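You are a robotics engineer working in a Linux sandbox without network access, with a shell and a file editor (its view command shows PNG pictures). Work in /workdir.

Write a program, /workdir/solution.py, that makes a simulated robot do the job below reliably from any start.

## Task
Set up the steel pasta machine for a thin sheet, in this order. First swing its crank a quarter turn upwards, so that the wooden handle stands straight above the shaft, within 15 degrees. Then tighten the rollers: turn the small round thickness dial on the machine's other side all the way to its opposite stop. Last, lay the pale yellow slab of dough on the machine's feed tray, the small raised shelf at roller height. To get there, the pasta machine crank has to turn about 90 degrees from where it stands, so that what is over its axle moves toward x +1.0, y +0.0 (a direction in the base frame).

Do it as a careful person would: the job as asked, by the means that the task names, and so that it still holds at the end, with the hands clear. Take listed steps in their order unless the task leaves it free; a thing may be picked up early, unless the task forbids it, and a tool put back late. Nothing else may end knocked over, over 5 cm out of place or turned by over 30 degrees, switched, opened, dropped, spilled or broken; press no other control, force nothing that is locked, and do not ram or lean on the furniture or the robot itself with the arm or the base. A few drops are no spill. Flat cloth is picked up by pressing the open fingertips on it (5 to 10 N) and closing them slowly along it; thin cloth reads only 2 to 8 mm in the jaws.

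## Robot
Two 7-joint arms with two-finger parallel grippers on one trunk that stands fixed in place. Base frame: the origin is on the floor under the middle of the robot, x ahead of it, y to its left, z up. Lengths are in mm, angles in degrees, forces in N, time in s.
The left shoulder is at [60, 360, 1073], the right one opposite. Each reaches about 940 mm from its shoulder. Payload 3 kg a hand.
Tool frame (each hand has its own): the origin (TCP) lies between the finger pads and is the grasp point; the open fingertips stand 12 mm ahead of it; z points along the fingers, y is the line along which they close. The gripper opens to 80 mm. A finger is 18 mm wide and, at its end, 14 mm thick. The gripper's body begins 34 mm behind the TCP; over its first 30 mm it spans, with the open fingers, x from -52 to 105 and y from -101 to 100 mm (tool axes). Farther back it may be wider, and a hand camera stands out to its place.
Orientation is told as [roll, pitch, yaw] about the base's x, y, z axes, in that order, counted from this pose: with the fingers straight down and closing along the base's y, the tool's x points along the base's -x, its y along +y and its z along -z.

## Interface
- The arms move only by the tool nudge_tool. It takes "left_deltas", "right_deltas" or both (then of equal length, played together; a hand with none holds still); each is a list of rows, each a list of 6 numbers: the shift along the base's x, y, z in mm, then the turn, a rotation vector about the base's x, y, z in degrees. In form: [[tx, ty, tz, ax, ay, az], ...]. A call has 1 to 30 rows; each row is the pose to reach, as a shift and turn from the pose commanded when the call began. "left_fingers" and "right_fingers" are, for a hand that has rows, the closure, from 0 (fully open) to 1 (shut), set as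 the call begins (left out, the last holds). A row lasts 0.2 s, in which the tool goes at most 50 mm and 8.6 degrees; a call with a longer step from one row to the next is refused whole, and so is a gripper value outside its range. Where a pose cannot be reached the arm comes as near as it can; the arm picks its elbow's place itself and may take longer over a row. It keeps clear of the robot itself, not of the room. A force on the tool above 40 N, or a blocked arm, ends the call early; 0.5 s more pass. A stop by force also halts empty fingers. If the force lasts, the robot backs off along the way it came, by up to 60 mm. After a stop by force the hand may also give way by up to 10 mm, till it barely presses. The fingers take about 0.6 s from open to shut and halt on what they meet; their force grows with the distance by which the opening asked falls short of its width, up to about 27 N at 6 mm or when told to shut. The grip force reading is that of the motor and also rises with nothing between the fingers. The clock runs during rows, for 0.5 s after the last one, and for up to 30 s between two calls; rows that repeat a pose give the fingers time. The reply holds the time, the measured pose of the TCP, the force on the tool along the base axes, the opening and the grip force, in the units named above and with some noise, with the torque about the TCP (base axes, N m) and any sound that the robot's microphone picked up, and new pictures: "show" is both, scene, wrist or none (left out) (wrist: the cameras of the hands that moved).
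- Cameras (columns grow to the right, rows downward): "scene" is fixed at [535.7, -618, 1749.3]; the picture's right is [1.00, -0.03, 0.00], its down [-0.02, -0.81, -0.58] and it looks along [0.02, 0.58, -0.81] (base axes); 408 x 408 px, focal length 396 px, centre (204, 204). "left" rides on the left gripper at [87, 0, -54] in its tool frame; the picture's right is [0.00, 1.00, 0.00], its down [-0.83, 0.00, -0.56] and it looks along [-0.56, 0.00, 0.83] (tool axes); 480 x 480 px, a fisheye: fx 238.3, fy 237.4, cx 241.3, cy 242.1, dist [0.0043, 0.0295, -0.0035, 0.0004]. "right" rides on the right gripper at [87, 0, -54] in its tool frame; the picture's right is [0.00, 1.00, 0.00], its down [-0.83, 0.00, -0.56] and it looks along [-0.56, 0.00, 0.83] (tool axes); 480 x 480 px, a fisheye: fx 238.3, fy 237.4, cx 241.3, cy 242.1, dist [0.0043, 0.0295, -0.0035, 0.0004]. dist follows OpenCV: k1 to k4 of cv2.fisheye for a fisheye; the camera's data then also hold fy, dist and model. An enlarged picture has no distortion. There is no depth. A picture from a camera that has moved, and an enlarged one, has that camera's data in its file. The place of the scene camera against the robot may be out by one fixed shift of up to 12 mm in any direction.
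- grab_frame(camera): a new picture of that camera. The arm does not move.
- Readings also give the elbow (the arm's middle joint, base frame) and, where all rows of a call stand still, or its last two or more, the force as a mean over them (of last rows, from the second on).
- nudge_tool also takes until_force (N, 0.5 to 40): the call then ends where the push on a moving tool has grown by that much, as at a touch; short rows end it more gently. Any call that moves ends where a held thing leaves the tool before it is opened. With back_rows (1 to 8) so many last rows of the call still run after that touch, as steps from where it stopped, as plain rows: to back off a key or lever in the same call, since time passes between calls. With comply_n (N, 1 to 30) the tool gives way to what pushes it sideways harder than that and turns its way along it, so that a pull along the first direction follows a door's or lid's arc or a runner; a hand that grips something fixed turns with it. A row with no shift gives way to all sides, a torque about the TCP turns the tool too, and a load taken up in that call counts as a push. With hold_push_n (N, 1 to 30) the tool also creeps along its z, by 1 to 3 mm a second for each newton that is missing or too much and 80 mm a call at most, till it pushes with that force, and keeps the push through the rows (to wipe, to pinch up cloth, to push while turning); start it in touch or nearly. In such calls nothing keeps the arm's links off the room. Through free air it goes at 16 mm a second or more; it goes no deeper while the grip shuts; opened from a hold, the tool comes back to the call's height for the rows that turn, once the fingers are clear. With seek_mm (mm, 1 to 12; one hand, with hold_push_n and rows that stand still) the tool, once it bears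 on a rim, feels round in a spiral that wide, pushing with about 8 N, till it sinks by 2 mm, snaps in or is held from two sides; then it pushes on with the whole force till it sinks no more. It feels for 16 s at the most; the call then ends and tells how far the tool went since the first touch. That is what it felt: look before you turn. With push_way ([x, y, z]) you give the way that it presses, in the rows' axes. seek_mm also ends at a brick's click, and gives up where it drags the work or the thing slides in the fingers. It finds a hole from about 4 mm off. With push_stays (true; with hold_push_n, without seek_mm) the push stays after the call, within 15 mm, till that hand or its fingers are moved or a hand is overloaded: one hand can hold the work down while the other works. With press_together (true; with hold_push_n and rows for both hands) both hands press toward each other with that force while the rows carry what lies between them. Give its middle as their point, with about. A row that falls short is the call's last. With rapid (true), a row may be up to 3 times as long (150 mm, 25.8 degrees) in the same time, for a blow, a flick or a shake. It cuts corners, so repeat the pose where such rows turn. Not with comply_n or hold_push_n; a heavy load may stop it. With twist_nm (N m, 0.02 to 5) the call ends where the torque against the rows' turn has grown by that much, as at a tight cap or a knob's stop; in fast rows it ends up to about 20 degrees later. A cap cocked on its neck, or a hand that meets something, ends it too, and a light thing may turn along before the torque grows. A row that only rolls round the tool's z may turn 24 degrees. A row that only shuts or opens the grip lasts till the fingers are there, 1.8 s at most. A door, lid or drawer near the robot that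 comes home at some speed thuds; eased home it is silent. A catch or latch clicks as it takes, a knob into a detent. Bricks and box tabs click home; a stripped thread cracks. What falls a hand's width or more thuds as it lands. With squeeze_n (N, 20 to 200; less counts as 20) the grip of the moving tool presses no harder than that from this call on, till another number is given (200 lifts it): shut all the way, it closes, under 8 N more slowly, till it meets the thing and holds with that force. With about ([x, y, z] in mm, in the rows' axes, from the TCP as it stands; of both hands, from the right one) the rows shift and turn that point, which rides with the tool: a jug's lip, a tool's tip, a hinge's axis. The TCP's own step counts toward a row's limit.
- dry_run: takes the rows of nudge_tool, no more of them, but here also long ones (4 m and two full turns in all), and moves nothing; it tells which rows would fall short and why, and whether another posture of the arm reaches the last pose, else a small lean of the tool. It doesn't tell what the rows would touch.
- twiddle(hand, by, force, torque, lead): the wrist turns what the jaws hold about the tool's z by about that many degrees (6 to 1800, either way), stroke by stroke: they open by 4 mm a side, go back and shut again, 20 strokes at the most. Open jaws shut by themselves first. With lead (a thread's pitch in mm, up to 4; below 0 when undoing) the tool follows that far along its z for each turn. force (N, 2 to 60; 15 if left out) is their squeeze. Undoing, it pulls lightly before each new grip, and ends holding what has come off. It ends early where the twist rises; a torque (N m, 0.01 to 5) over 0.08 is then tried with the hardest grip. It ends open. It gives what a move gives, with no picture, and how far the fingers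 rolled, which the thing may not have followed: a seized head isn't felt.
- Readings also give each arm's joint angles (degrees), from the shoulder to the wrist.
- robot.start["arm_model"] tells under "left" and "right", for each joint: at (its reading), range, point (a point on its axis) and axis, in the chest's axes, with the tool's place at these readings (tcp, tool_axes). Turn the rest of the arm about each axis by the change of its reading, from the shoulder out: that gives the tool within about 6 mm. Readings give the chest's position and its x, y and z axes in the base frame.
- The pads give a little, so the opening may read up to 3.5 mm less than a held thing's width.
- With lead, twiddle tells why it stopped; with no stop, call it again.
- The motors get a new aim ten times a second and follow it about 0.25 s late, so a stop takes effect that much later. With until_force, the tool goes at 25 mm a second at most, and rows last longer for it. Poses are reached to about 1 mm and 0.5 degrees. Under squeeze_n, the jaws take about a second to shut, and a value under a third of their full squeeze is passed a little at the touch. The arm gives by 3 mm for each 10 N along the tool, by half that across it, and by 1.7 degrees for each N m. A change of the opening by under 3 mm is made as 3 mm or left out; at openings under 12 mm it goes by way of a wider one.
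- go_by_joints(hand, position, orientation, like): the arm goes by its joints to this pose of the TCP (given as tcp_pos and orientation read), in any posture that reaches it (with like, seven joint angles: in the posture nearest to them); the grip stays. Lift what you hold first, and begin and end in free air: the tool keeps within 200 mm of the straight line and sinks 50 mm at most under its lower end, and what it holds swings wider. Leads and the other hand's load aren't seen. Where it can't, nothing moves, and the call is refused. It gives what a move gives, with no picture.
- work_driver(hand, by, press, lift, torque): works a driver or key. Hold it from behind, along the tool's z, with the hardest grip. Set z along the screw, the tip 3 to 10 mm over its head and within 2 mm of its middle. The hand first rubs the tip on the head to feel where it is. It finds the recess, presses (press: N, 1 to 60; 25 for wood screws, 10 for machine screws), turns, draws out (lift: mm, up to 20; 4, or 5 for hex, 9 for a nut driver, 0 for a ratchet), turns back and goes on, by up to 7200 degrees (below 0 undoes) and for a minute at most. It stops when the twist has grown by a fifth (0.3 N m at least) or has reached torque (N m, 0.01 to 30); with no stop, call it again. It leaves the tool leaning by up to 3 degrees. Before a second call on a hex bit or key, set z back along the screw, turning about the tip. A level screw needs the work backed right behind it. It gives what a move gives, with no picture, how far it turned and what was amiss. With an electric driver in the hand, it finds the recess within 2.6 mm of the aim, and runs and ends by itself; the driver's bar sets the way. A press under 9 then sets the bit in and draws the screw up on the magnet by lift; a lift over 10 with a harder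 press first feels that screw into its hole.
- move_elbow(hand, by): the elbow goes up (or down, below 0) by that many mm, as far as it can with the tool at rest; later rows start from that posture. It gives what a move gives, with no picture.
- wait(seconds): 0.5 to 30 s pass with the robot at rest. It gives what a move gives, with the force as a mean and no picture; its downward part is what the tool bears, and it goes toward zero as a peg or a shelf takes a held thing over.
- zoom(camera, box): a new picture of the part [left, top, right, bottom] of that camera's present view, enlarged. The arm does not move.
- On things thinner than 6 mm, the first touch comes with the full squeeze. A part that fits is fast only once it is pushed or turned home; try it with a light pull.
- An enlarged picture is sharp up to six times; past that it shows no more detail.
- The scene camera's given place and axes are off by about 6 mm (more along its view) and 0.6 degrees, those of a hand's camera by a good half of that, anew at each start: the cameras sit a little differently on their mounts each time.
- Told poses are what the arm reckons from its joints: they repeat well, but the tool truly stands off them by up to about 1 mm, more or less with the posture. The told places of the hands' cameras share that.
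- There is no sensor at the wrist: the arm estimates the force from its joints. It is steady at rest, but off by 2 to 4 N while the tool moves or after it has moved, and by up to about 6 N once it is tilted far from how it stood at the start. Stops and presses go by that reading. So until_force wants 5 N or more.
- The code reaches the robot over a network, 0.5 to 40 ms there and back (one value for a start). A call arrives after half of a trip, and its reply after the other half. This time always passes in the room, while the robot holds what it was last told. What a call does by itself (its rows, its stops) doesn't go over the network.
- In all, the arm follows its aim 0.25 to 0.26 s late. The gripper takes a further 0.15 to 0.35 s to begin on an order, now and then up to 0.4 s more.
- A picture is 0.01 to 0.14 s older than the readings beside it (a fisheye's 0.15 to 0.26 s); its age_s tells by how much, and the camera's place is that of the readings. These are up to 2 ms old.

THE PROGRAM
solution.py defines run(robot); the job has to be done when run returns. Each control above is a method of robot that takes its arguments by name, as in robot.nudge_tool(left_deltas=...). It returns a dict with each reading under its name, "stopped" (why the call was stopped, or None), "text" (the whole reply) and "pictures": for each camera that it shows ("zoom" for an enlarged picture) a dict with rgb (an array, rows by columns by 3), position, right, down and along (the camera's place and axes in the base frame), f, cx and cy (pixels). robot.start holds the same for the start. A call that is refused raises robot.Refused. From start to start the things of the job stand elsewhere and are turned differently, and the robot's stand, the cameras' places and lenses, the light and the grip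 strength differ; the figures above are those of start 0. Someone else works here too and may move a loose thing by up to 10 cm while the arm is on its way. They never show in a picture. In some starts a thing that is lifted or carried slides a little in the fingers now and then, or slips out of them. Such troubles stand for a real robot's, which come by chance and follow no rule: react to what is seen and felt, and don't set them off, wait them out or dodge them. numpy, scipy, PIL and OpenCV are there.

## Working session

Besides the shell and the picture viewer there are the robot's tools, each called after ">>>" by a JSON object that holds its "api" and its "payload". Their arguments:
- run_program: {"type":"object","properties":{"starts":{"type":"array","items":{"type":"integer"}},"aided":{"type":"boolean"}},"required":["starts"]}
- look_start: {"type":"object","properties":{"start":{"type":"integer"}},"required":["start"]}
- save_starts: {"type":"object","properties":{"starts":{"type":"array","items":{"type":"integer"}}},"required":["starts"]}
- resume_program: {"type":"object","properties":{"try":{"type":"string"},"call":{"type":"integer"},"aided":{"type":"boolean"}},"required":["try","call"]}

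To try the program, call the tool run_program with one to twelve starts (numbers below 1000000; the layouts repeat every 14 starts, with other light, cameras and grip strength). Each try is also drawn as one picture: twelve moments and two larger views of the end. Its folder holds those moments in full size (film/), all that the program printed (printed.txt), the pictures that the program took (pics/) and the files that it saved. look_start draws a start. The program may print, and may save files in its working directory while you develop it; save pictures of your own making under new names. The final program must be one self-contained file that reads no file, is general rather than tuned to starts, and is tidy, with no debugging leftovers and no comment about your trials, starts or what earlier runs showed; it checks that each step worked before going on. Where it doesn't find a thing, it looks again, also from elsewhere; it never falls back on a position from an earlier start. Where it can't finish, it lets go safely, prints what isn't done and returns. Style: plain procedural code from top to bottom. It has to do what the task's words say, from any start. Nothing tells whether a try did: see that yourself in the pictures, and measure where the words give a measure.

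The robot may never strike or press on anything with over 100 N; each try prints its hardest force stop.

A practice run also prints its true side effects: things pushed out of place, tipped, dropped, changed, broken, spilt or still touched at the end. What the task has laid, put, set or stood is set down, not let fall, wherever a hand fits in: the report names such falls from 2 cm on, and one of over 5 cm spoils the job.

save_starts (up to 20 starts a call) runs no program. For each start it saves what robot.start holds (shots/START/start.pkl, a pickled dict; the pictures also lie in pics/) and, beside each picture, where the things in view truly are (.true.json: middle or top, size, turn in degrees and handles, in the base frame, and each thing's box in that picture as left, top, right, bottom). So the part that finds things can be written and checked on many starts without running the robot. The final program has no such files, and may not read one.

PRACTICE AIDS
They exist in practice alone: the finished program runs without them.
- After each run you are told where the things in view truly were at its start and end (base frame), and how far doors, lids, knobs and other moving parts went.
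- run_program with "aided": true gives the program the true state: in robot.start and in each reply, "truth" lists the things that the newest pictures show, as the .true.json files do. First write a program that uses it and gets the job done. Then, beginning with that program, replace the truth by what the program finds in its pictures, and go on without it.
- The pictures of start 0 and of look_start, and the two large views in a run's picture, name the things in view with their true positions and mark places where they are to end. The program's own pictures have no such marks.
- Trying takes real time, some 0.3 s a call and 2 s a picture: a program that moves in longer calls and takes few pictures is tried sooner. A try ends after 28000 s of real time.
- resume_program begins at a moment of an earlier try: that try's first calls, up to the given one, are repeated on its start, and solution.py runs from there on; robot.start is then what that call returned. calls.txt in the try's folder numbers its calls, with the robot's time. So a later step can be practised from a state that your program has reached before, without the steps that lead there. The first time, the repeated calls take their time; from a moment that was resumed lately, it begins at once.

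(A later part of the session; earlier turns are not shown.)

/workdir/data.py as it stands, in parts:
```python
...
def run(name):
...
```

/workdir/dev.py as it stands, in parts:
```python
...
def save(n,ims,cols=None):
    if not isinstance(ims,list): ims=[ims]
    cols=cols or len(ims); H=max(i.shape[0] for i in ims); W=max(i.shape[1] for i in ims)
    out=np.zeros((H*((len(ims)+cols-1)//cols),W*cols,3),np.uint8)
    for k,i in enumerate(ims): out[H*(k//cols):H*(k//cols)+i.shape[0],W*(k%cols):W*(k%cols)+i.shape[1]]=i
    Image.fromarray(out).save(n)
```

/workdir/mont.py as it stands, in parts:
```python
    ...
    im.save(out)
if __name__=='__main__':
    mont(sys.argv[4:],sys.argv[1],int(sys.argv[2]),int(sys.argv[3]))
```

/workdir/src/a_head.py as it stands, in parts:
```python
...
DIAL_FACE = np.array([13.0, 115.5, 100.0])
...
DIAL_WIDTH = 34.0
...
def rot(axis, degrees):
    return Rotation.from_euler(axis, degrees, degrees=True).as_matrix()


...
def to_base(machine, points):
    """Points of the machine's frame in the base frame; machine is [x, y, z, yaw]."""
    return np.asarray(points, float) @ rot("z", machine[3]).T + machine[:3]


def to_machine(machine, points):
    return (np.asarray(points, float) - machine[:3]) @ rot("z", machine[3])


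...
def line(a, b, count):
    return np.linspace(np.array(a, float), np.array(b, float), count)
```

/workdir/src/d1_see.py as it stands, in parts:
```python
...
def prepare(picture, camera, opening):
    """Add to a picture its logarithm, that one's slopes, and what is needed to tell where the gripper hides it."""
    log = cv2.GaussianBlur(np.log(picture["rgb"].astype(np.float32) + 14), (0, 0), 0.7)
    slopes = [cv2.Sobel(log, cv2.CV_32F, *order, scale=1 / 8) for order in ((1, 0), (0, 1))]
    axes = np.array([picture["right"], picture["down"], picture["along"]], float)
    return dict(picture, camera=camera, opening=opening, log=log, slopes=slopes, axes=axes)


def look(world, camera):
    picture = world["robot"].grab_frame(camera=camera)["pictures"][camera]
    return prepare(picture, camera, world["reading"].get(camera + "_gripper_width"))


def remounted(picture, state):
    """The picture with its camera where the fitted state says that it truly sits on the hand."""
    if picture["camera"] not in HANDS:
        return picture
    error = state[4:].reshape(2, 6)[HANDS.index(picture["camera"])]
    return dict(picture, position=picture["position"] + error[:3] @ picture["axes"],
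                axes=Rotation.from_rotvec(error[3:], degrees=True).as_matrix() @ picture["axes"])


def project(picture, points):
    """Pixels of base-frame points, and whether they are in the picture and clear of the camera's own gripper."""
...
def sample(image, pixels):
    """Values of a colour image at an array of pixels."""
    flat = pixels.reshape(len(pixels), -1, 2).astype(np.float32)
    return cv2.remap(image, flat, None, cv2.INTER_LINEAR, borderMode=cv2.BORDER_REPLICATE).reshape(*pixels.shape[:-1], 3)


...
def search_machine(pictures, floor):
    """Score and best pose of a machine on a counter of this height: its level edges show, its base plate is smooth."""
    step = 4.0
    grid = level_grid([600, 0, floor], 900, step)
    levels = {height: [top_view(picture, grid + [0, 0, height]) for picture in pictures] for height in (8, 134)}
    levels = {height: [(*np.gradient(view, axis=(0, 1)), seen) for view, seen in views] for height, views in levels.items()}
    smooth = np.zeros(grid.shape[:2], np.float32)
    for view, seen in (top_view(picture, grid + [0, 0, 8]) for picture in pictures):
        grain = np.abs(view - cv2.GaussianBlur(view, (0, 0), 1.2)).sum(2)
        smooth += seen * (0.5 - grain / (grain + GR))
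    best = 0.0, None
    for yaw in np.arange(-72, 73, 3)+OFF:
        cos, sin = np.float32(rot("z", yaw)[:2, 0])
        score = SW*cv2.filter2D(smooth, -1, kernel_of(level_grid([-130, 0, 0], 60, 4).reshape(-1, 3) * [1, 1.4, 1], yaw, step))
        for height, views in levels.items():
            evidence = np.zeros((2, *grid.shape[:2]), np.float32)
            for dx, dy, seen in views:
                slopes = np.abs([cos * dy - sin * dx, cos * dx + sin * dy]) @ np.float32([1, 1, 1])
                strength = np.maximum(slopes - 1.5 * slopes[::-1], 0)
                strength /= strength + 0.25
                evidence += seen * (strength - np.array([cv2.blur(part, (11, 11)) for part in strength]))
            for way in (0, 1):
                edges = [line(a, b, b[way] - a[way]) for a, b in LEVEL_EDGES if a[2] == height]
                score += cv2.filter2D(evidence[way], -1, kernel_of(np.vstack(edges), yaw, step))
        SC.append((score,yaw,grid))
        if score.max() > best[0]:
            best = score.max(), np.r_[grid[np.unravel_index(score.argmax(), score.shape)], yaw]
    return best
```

```bash
cd /workdir && sed -i 's/grain + GR/grain + 0.04/; s/score = SW\*cv2/score = 0.25 * cv2/; s/np.arange(-72, 73, 3)+OFF/range(-72, 73, 3)/; /SC.append/d' src/d1_see.py
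cat > src/d2_fit.py <<'E'


def hidden(eye, points):
    """Which points of the machine's frame the machine itself hides from an eye."""
    rays = (points - eye)[..., None, :] + 1e-9
    ends = np.sort([(SOLIDS[:, 0] - eye) / rays, (SOLIDS[:, 1] - eye) / rays], axis=0)
    return (ends[0].max(-1) < np.minimum(ends[1].min(-1), 1)).any(-1)


def edge_points(picture, machine, edges):
    """Points along the outlines of edges (start, end and rounding, to the one side or the other) that are not hidden."""
    eye = to_machine(machine, picture["position"])
    points = np.linspace(edges[:, :3], edges[:, 3:6], 8, axis=1)
    sideways = np.cross(edges[:, None, 3:6] - edges[:, None, :3], points - eye)
    points += edges[:, None, 6:] * sideways / np.linalg.norm(sideways, axis=2, keepdims=True)
    return points, ~hidden(eye, points)


def edge_strengths(picture, machine, points, shown, offsets):
    """How clear an edge (0 to 1) runs beside each row of points at these offsets; with the rows' pixels and normals."""
    pixels, seen = project(picture, to_base(machine, points))
    normals = np.gradient(pixels, axis=1)[..., ::-1] * [1, -1]
    spacing = np.linalg.norm(normals, axis=2, keepdims=True) + 1e-9
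    normals /= spacing
    beside = pixels[:, :, None] + offsets[:, None] * normals[:, :, None]
    slope = sum(sample(picture["slopes"][k], beside) * normals[:, :, None, k:k + 1] for k in (0, 1))
    strength = np.abs(slope.mean(1)).mean(2)
    usable = ((seen & shown).mean(1) > 0.7) & (spacing.mean((1, 2)) > 0.6)
    return usable[:, None] * strength / (strength + 0.04), pixels, normals, usable


def edge_evidence(picture, state, offsets):
    """Edge strengths beside the machine's edges in view, and how each edge shifts with the state."""
    points, shown = edge_points(remounted(picture, state), state[:4], EDGES)
    strength, pixels, normals, usable = edge_strengths(remounted(picture, state), state[:4], points, shown, offsets)
    shifts = [project(remounted(picture, other), to_base(other[:4], points))[0] - pixels for other in state + 0.1 * np.eye(16)]
    return strength[usable], np.einsum("kspi,spi->sk", shifts, normals)[usable] / (0.1 * points.shape[1])


def fit_machine(picture, prior, covariance):
    """Update the state (the machine's pose and the hand cameras' mounting errors) by one picture.

    Returns the state, its covariance, and how much clearer the edges are on the fitted outline than beside it.
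    """
    offsets = np.arange(-40, 40.1, 0.5)
    stiffness = np.linalg.inv(covariance)
    strength, jacobian = edge_evidence(picture, prior, offsets)
    if len(strength) < 8:
        return prior, covariance, 0.0
    random = np.random.default_rng(0)
    guesses = random.multivariate_normal(np.zeros(16), covariance, 20000)
    for blur in (4, 2.5):
        table = ndimage.gaussian_filter1d(strength, blur) - ndimage.gaussian_filter1d(strength, 16)
        columns = np.clip(np.rint(2 * guesses @ jacobian.T).astype(int) + 80, 0, 160)
        scores = table[np.arange(len(table)), columns].sum(1) - 0.05 * ((guesses @ stiffness) * guesses).sum(1)
        best = guesses[np.argsort(-scores)[:40]]
        guesses = np.repeat(best, 400, 0) + random.multivariate_normal(np.zeros(16), covariance / 25, 16000)
    state = prior + best[0]
    for width in (2.5, 2.0, 1.5, 1.5):
        strength, jacobian = edge_evidence(picture, state, offsets)
        peaks = strength * (strength >= ndimage.maximum_filter1d(strength, 3)) * np.exp(-0.5 * (offsets / width) ** 2)
        weighted = jacobian.T * peaks.max(1) / 1.5 ** 2
        information = stiffness + weighted @ jacobian
        state = state + np.linalg.solve(information, weighted @ offsets[peaks.argmax(1)] + stiffness @ (prior - state))
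    near = ndimage.maximum_filter1d(strength, 5).mean(0)
    return state, np.linalg.inv(information), near[80] - np.median(near)
E
cat > src/a3_model.py <<'E'


def pieces(start, end, rounding=0.0):
    """An edge cut into short pieces, each a row of start, end and the radius that it is rounded by."""
    points = line(start, end, int(np.linalg.norm(np.subtract(end, start)) / 32) + 2)
    return [[*a, *b, radius] for a, b in zip(points, points[1:]) for radius in {rounding, -rounding}]


def model_edges():
    edges = []
    for z in (0.3, 8):
        edges += pieces((-205, -86, z), (-205, 86, z))
    for u, half in ((-48, 72), (-27, 72), (9, 72), (90, 72), (-44, 28), (-32, 28)):
        edges += pieces((u, -half, 132), (u, half, 132))
    for s in (-1, 1):
        for z in (0.3, 8):
            edges += pieces((-191, 100 * s, z), (38, 100 * s, z))
        for v in (75, 97):
            edges += pieces((-40, v * s, 136), (40, v * s, 136))
        for u in (-1, 1):
            edges += pieces((48.5 * u, 80 * s, 136), (48.5 * u, 92 * s, 136))
            for v in (84, 88):
                edges += pieces((39.5 * u, v * s, 14), (39.5 * u, v * s, 130), 9)
        edges += pieces((50, 75 * s, 144), (88, 75 * s, 144)) + pieces((-43, 29.5 * s, 132), (-33, 29.5 * s, 132))
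    rim = [DIAL_FACE + rot("y", angle) @ [DIAL_WIDTH / 2, 0, 0] for angle in range(0, 361, 30)]
    for a, b in zip(rim, rim[1:]):
        edges += pieces(a, b)
    return np.array(edges)


EDGES = model_edges()
SOLIDS = np.array([[[-204, -99, 0], [51, 99, 7]], [[-47, -75, 124], [-28, 75, 131]], [[10, -75, 124], [89, 75, 131]],
                   [[-26, -75, 88], [26, 75, 112]], [[-44, 76, 0], [44, 96, 135]], [[-44, -96, 0], [44, -76, 135]],
                   [[-47.5, 82, 0], [47.5, 90, 135]], [[-47.5, -90, 0], [47.5, -82, 135]], [[1, 97, 88], [25, 114, 112]]])
E
cat > /tmp/e.py <<'E'
import time,sys
from data import *
exec(''.join(open('src/'+f+'.py').read() for f in ('a_head','a2_model','a3_model','d1_see','d2_fit')))
RUNS=['006_start0','006_start7','007_start5','007_start1','007_start2','007_start3','007_start6','007_start9']
def prep(p): return prepare(p,p['camera'],p['reading'].get(p['camera']+'_gripper_width'))
def mviews(name):
    P=run(name); k=[i for i,p in enumerate(P) if p['camera']=='scene'][1]
    return P[3:k]
def draw(p,state,s=2):
    q=remounted(p,state); pts,sh=edge_points(q,state[:4],EDGES); px,seen=project(q,to_base(state[:4],pts))
    im=cv2.resize((255*(p['rgb']/255.)**.6).astype(np.uint8),None,fx=s,fy=s,interpolation=cv2.INTER_CUBIC)
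    for x in px[:,::2][(sh&seen)[:,::2]]: cv2.circle(im,tuple(np.rint((x+.5)*s-.5).astype(int).tolist()),1,(0,255,0),-1)
    return im
COV=np.diag(np.r_[9,9,5,1.5,[2.2]*3,[.25]*3,[2.2]*3,[.25]*3]**2)
if __name__=='__main__':
  ims=[]
  for name in RUNS:
    V=mviews(name); rng=np.random.default_rng(int(name[9:]))
    state=np.r_[V[0]['truth']['machine']+rng.normal(size=4)*[9,9,3,1.5],np.zeros(12)]; cov=COV.copy(); out=[]
    for i,p in enumerate(V):
        cov=cov+np.diag(np.r_[1,1,0,.3,np.zeros(12)]**2)
        p=prep(p); state,cov,q=fit_machine(p,state,cov); T=p['truth']['machine']
        e=np.r_[to_machine(T,state[:3]),state[3]-T[3]]
        if i in(0,2,5,8,9,10,len(V)-1): out.append(' '.join(f'{x:.1f}' for x in e)+f' q{q:.2f}')
        if name=='007_start1' and i in(0,2,9): ims.append(draw(p,state)[:760,60:860])
        if name=='007_start6' and i in(1,3,9): ims.append(draw(p,state)[:760,60:860])
    print(name[4:],' | '.join(out),np.round(state[4:7],1),np.round(state[10:13],1))
  save('v/m1.png',ims,3)
E
python /tmp/e.py
```

```text
start0 1.9 -1.8 -1.2 0.0 q0.34 | 1.3 1.4 1.1 -0.5 q0.30 | 0.9 1.2 0.8 0.1 q0.34 | -0.1 2.4 0.6 0.0 q0.22 | 0.3 1.7 0.7 -0.1 q0.40 | 0.4 2.1 0.7 -0.1 q0.44 | 0.3 1.4 0.6 -0.0 q0.43 [ 2.7 -0.4  0.3] [ 2.   1.5 -2.5]
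start7 3.6 -2.2 -2.5 -0.0 q0.36 | 1.0 -3.1 -2.1 0.2 q0.32 | -0.3 -2.6 -3.2 -0.3 q0.27 | 0.0 -3.4 -0.7 -0.6 q0.21 | 1.0 -3.7 -0.5 -0.8 q0.39 | 2.1 -3.6 -0.5 -0.8 q0.38 | 3.4 -2.4 -0.2 -0.3 q0.38 [ 0.3 -0.5 -1.6] [0. 0. 0.]
start5 6.6 -2.2 -5.1 -0.4 q0.31 | -0.0 1.3 -1.5 -0.0 q0.30 | 1.8 0.5 -1.6 0.1 q0.28 | 2.7 2.2 -2.4 -0.1 q0.22 | 2.1 2.4 -2.3 0.1 q0.37 | 2.5 1.7 -2.4 0.2 q0.35 | 2.0 2.0 -2.5 0.6 q0.38 [0. 0. 0.] [ 0.  -1.9 -3. ]
start1 1.1 6.0 -3.0 0.4 q0.37 | 0.7 0.2 -1.3 -0.1 q0.34 | 1.0 1.9 -0.7 0.1 q0.38 | -1.7 1.2 0.2 0.3 q0.25 | -0.6 2.2 0.3 -0.2 q0.39 | -0.3 1.0 0.4 -0.3 q0.38 | -0.5 1.8 0.6 -0.6 q0.39 [-3.   1.7 -4.9] [0. 0. 0.]
start2 2.6 2.1 -9.2 -0.6 q0.33 | -0.0 -0.7 -3.7 -0.4 q0.28 | -1.1 0.0 -3.6 0.2 q0.32 | -1.0 1.7 -2.1 0.3 q0.22 | -0.4 2.5 -1.8 0.3 q0.40 | -0.7 3.6 -1.8 0.3 q0.40 | -0.1 4.0 -1.7 0.3 q0.38 [-1.5  1.4 -9.1] [0. 0. 0.]
start3 5.6 -8.5 1.5 -0.1 q0.39 | 2.4 -2.9 1.4 -0.5 q0.33 | 0.6 -3.1 1.1 -0.5 q0.30 | -1.4 -0.3 -1.2 -0.4 q0.22 | -1.5 -1.7 -1.0 -0.2 q0.29 | -1.2 -1.6 -0.9 -0.2 q0.33 | -1.4 -1.1 -0.8 0.2 q0.35 [ 0.2  0.3 -1.4] [ 3.1 -2.2  0.4]
start6 -2.2 -2.0 -4.6 0.3 q0.40 | -1.3 0.5 -3.5 -0.2 q0.34 | -1.5 3.2 -3.4 -0.5 q0.33 | -0.2 1.9 -2.6 0.0 q0.28 | -0.2 1.5 -2.4 0.1 q0.39 | -0.1 1.5 -2.3 0.0 q0.40 | -0.7 1.9 -2.1 -0.1 q0.42 [-0.1  0.6 -8.6] [ 1.   0.7 -1.6]
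start9 1.2 -0.2 -1.1 0.1 q0.36 | 1.7 0.5 0.8 0.1 q0.30 | 1.1 0.3 1.1 0.2 q0.34 | 1.3 -1.8 1.8 0.3 q0.37 | 0.3 -1.0 1.4 0.2 q0.22 | 1.3 -0.1 1.5 0.2 q0.42 | 1.7 1.8 1.8 -0.4 q0.45 [ 1.6  1.3 -1.8] [0. 0. 0.]
```

View /workdir/v/m1.png

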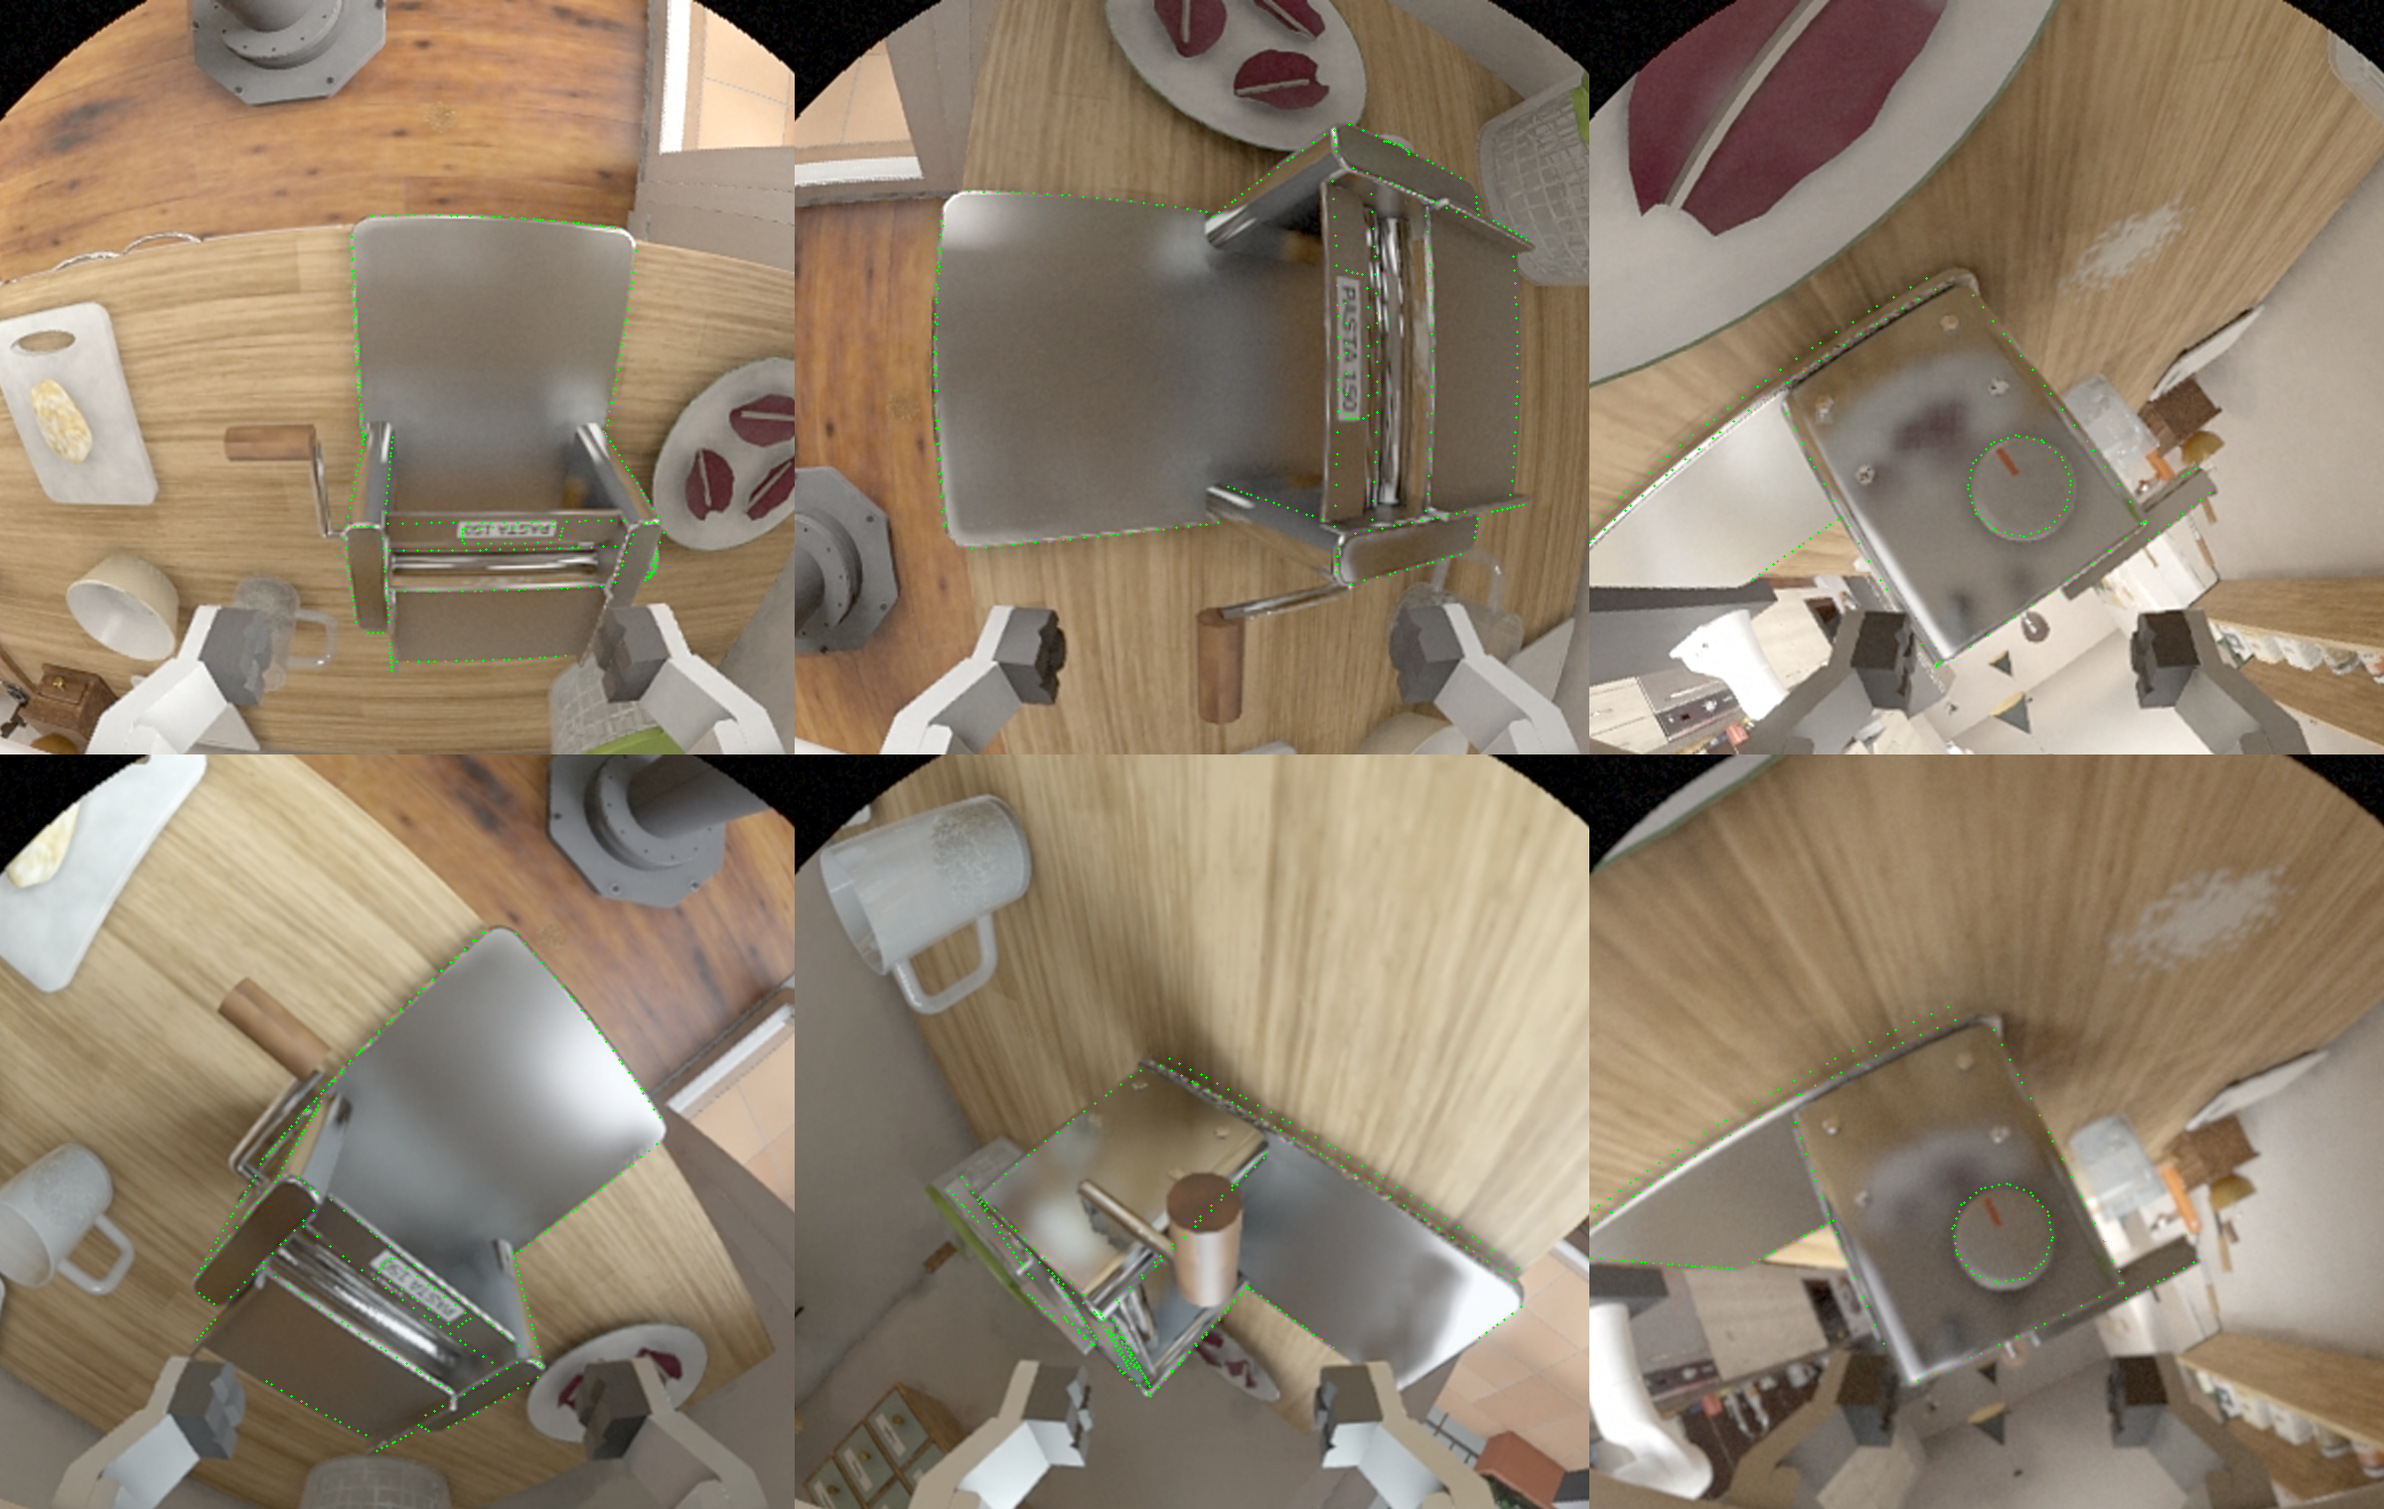

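```bash
cd /workdir && cat > /tmp/f.py <<'E'
exec(open('/tmp/e.py').read().split("if __name__")[0])
import pickle
def calibrate():
    out=[]
    for name in RUNS:
        V=[prep(p) for p in mviews(name)]; V=V[:12]
        state=np.zeros(16); cov=COV.copy()
        for rep in range(2):
          for p in V:
            state[:4]=p['truth']['machine']; cov[:4]=0; cov[:,:4]=0; cov[:4,:4]=np.diag([.3,.3,.2,.15])**2
            state,cov,q=fit_machine(p,state,cov)
          cov[4:,4:]=cov[4:,4:]*0+COV[4:,4:]*.3
        print(name,np.round(state[4:],1))
        out+=[(remounted(p,state),p['truth']['machine']) for p in V]
    return out
def tomo(views,way,span,ra,rb,res=.5):
    oth=[k for k in range(3) if k!=way]
    A,B=np.meshgrid(np.arange(*ra,res),np.arange(*rb,res)[::-1])
    E=np.zeros((A.size,7)); E[:,oth[0]]=E[:,3+oth[0]]=A.ravel(); E[:,oth[1]]=E[:,3+oth[1]]=B.ravel(); E[:,way]=span[0]; E[:,3+way]=span[1]
    S=0;N=1e-3
    for p,m in views:
        pts=np.linspace(E[:,:3],E[:,3:6],5,axis=1)
        st,_,_,us=edge_strengths(p,m,pts,np.ones(pts.shape[:2],bool),np.zeros(1))
        S=S+st[:,0]; N=N+us
    return (S/np.maximum(N,5)).reshape(A.shape)
def show(M,ra,rb,s=8,res=.5):
    M=(M-M.min())/(M.max()-M.min()); im=cv2.resize(cv2.applyColorMap((M*255).astype(np.uint8),cv2.COLORMAP_TURBO)[...,::-1],None,fx=s*res,fy=s*res)
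    for a in range(int(np.ceil(ra[0]/10))*10,ra[1],10): X=int((a-ra[0]+res/2)*s); cv2.line(im,(X,0),(X,2000),(255,255,255),1); cv2.putText(im,str(a),(X+1,10),0,.4,(255,255,255))
    for b in range(int(np.ceil(rb[0]/10))*10,rb[1],10): Y=int((rb[1]-res/2-b)*s); cv2.line(im,(0,Y),(2000,Y),(255,255,255),1); cv2.putText(im,str(b),(0,Y-1),0,.4,(255,255,255))
    return im
if __name__=='__main__':
    views=calibrate()
    top=[v for v in views if to_machine(v[1],v[0]['position'])[2]>175]
    print(len(views),len(top))
    spec=[(top,1,(-20,20),(-58,22),(120,146)),(top,1,(35,65),(20,100),(120,146)),(views,0,(-30,0),(-106,-26),(124,150)),(views,0,(55,85),(26,106),(124,150)),(views,0,(-30,30),(40,120),(124,150)),(views,0,(-160,-120),(-120,-80),(-8,18)),(views,0,(-160,-120),(80,120),(-8,18)),(views,1,(-40,40),(-225,-185),(-8,18)),(views,0,(-43,-35),(-40,40),(120,146))]
    ims=[show(tomo(*s),s[3],s[4]) for s in spec]
    ims=ims[:5]+[np.hstack(ims[5:7])]+ims[7:]
    save('v/m1.png',ims,2)
E
time python /tmp/f.py
```

```text
006_start0 [ 2.4 -0.3  1.1  0.1 -0.1  0.2  2.3  1.1 -2.  -0.4 -0.  -0.2]
006_start7 [-0.4 -0.8 -2.6 -0.3 -0.3 -0.1  0.   0.   0.   0.   0.   0. ]
007_start5 [ 0.   0.   0.   0.   0.   0.   0.7 -0.8 -6.3 -0.2 -0.1 -0.6]
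007_start1 [-2.8  1.2 -4.3  0.1  0.3  0.2  0.   0.   0.   0.   0.   0. ]
007_start2 [ 0.5  2.2 -8.   0.1  0.1  0.   0.   0.   0.   0.   0.   0. ]
007_start3 [ 1.9 -0.4 -1.9  0.1  0.4  0.   5.  -1.6 -1.4 -0.2 -0.4  0.2]
007_start6 [ 1.7  2.7 -7.9  0.1  0.1 -0.2  1.1  1.4 -1.   0.4 -0.4  0.1]
007_start9 [-0.5  1.   0.1 -0.3 -0.1  0.5  0.   0.   0.   0.   0.   0. ]
96 67
real	0m28.403s
user	0m46.942s
sys	0m1.756s
```

View /workdir/v/m1.png

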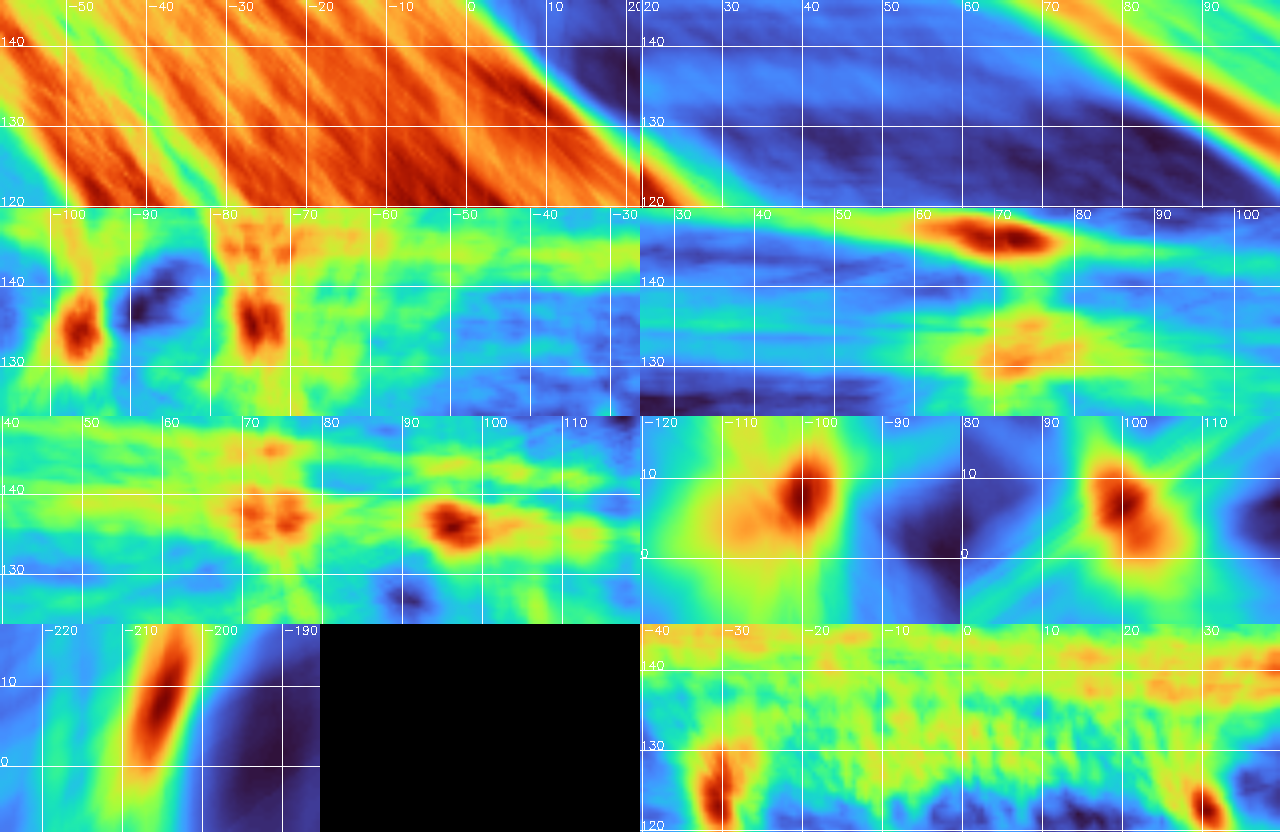

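```bash
cd /workdir && python - <<'E'
s=open('src/a3_model.py').read()
s=s.replace("((-48, 72), (-27, 72), (9, 72), (90, 72), (-44, 28), (-32, 28))","((9, 72), (90, 72))").replace("pieces((50, 75 * s, 144), (88, 75 * s, 144)) + pieces((-43, 29.5 * s, 132), (-33, 29.5 * s, 132))","pieces((50, 74 * s, 146), (88, 74 * s, 146))").replace("(0.3, 8)","(7.5,)")
open('src/a3_model.py','w').write(s)
E
cat > /tmp/g.py <<'E'
exec(open('/tmp/f.py').read().split("if __name__=='__main__':\n    views")[0].replace("exec(open('/tmp/e.py').read().split(\"if __name__\")[0])","exec(open('/tmp/e.py').read().split('if __name__')[0])"))
views=calibrate()
loc=lambda v:to_machine(v[1],v[0]['position'])
top=[v for v in views if loc(v)[2]>175]
dial=[v for v in views if loc(v)[2]<150 and loc(v)[1]>150]
crank=[v for v in views if loc(v)[1]<-150]
print(len(top),len(dial),len(crank), [np.round(loc(v)).tolist() for v in dial[::2]])
def avg(views,o,ex,ey,xr,yr,s=5):
    A=0;N=0
    for p,m in views:
        xs,ys=np.meshgrid(np.arange(*xr,1/s),np.arange(*yr,1/s))
        P=np.array(o)+xs[...,None]*np.array(ex)+ys[...,None]*np.array(ey)
        px,seen=project(p,to_base(m,P)); im=sample(p['log'],px); im=im-cv2.GaussianBlur(im,(0,0),30)
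        A=A+im*seen[...,None]; N=N+seen[...,None]
    im=np.clip(128+300*A/np.maximum(N,1),0,255).astype(np.uint8)
    for a in range(int(np.ceil(xr[0]/10))*10,xr[1],10): X=int((a-xr[0])*s); im[::3,X]=(0,255,255); a%20==0 and cv2.putText(im,str(a),(X+1,10),0,.4,(255,0,0))
    for a in range(int(np.ceil(yr[0]/10))*10,yr[1],10): X=int((a-yr[0])*s); im[X,::3]=(0,255,255); cv2.putText(im,str(a),(0,X-1),0,.4,(255,0,0))
    return im
ims=[avg(top,[0,0,z],[0,1,0],[1,0,0],(-45,105),(-60,-10),4) for z in (114,118,122,126)]
ims=[np.vstack(ims[:3]),avg(dial,[0,115.5,0],[1,0,0],[0,0,1],(-20,46),(70,130),9),avg(dial,[0,97,0],[1,0,0],[0,0,1],(-60,60),(-5,145),4),avg(top,[0,0,132],[0,1,0],[1,0,0],(-20,125),(-55,100),4)]
ims+=[np.vstack([show(tomo(*s),s[3],s[4]) for s in [(top,1,(35,65),(-60,-0),(108,134)),(top,1,(-25,25),(-60,-0),(108,134)),(views,0,(-43,-35),(-40,20),(108,134))]])]
save('v/m1.png',ims,3)
E
python /tmp/g.py
```

```text
006_start0 [ 1.9 -1.6  0.2  0.1 -0.2  0.2  1.9  1.2 -2.  -0.4 -0.1 -0. ]
006_start7 [-2.3 -0.9 -0.1 -0.5 -0.6  0.1  0.   0.   0.   0.   0.   0. ]
007_start5 [ 0.   0.   0.   0.   0.   0.   0.4 -1.9 -3.5 -0.1 -0.2 -0.6]
007_start1 [-3.5  1.3 -3.6  0.   0.3  0.2  0.   0.   0.   0.   0.   0. ]
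007_start2 [ 0.6  2.5 -7.5 -0.   0.2  0.   0.   0.   0.   0.   0.   0. ]
007_start3 [ 0.6 -3.4 -1.1  0.5  0.2  0.2  4.4 -0.2  0.  -0.5 -0.3  0.1]
007_start6 [ 1.5  2.8 -7.6  0.1  0.  -0.2  1.2  0.8 -0.2  0.5 -0.3  0.2]
007_start9 [-0.2  0.5  0.8 -0.4 -0.1  0.6  0.   0.   0.   0.   0.   0. ]
64 23 16 [[-1.0, 263.0, 124.0], [27.0, 262.0, 124.0], [17.0, 265.0, 129.0], [-11.0, 266.0, 137.0], [-10.0, 266.0, 137.0], [-7.0, 267.0, 124.0], [-4.0, 273.0, 127.0], [-6.0, 273.0, 127.0], [-2.0, 266.0, 122.0], [8.0, 275.0, 117.0], [8.0, 274.0, 116.0], [3.0, 265.0, 124.0]]
```

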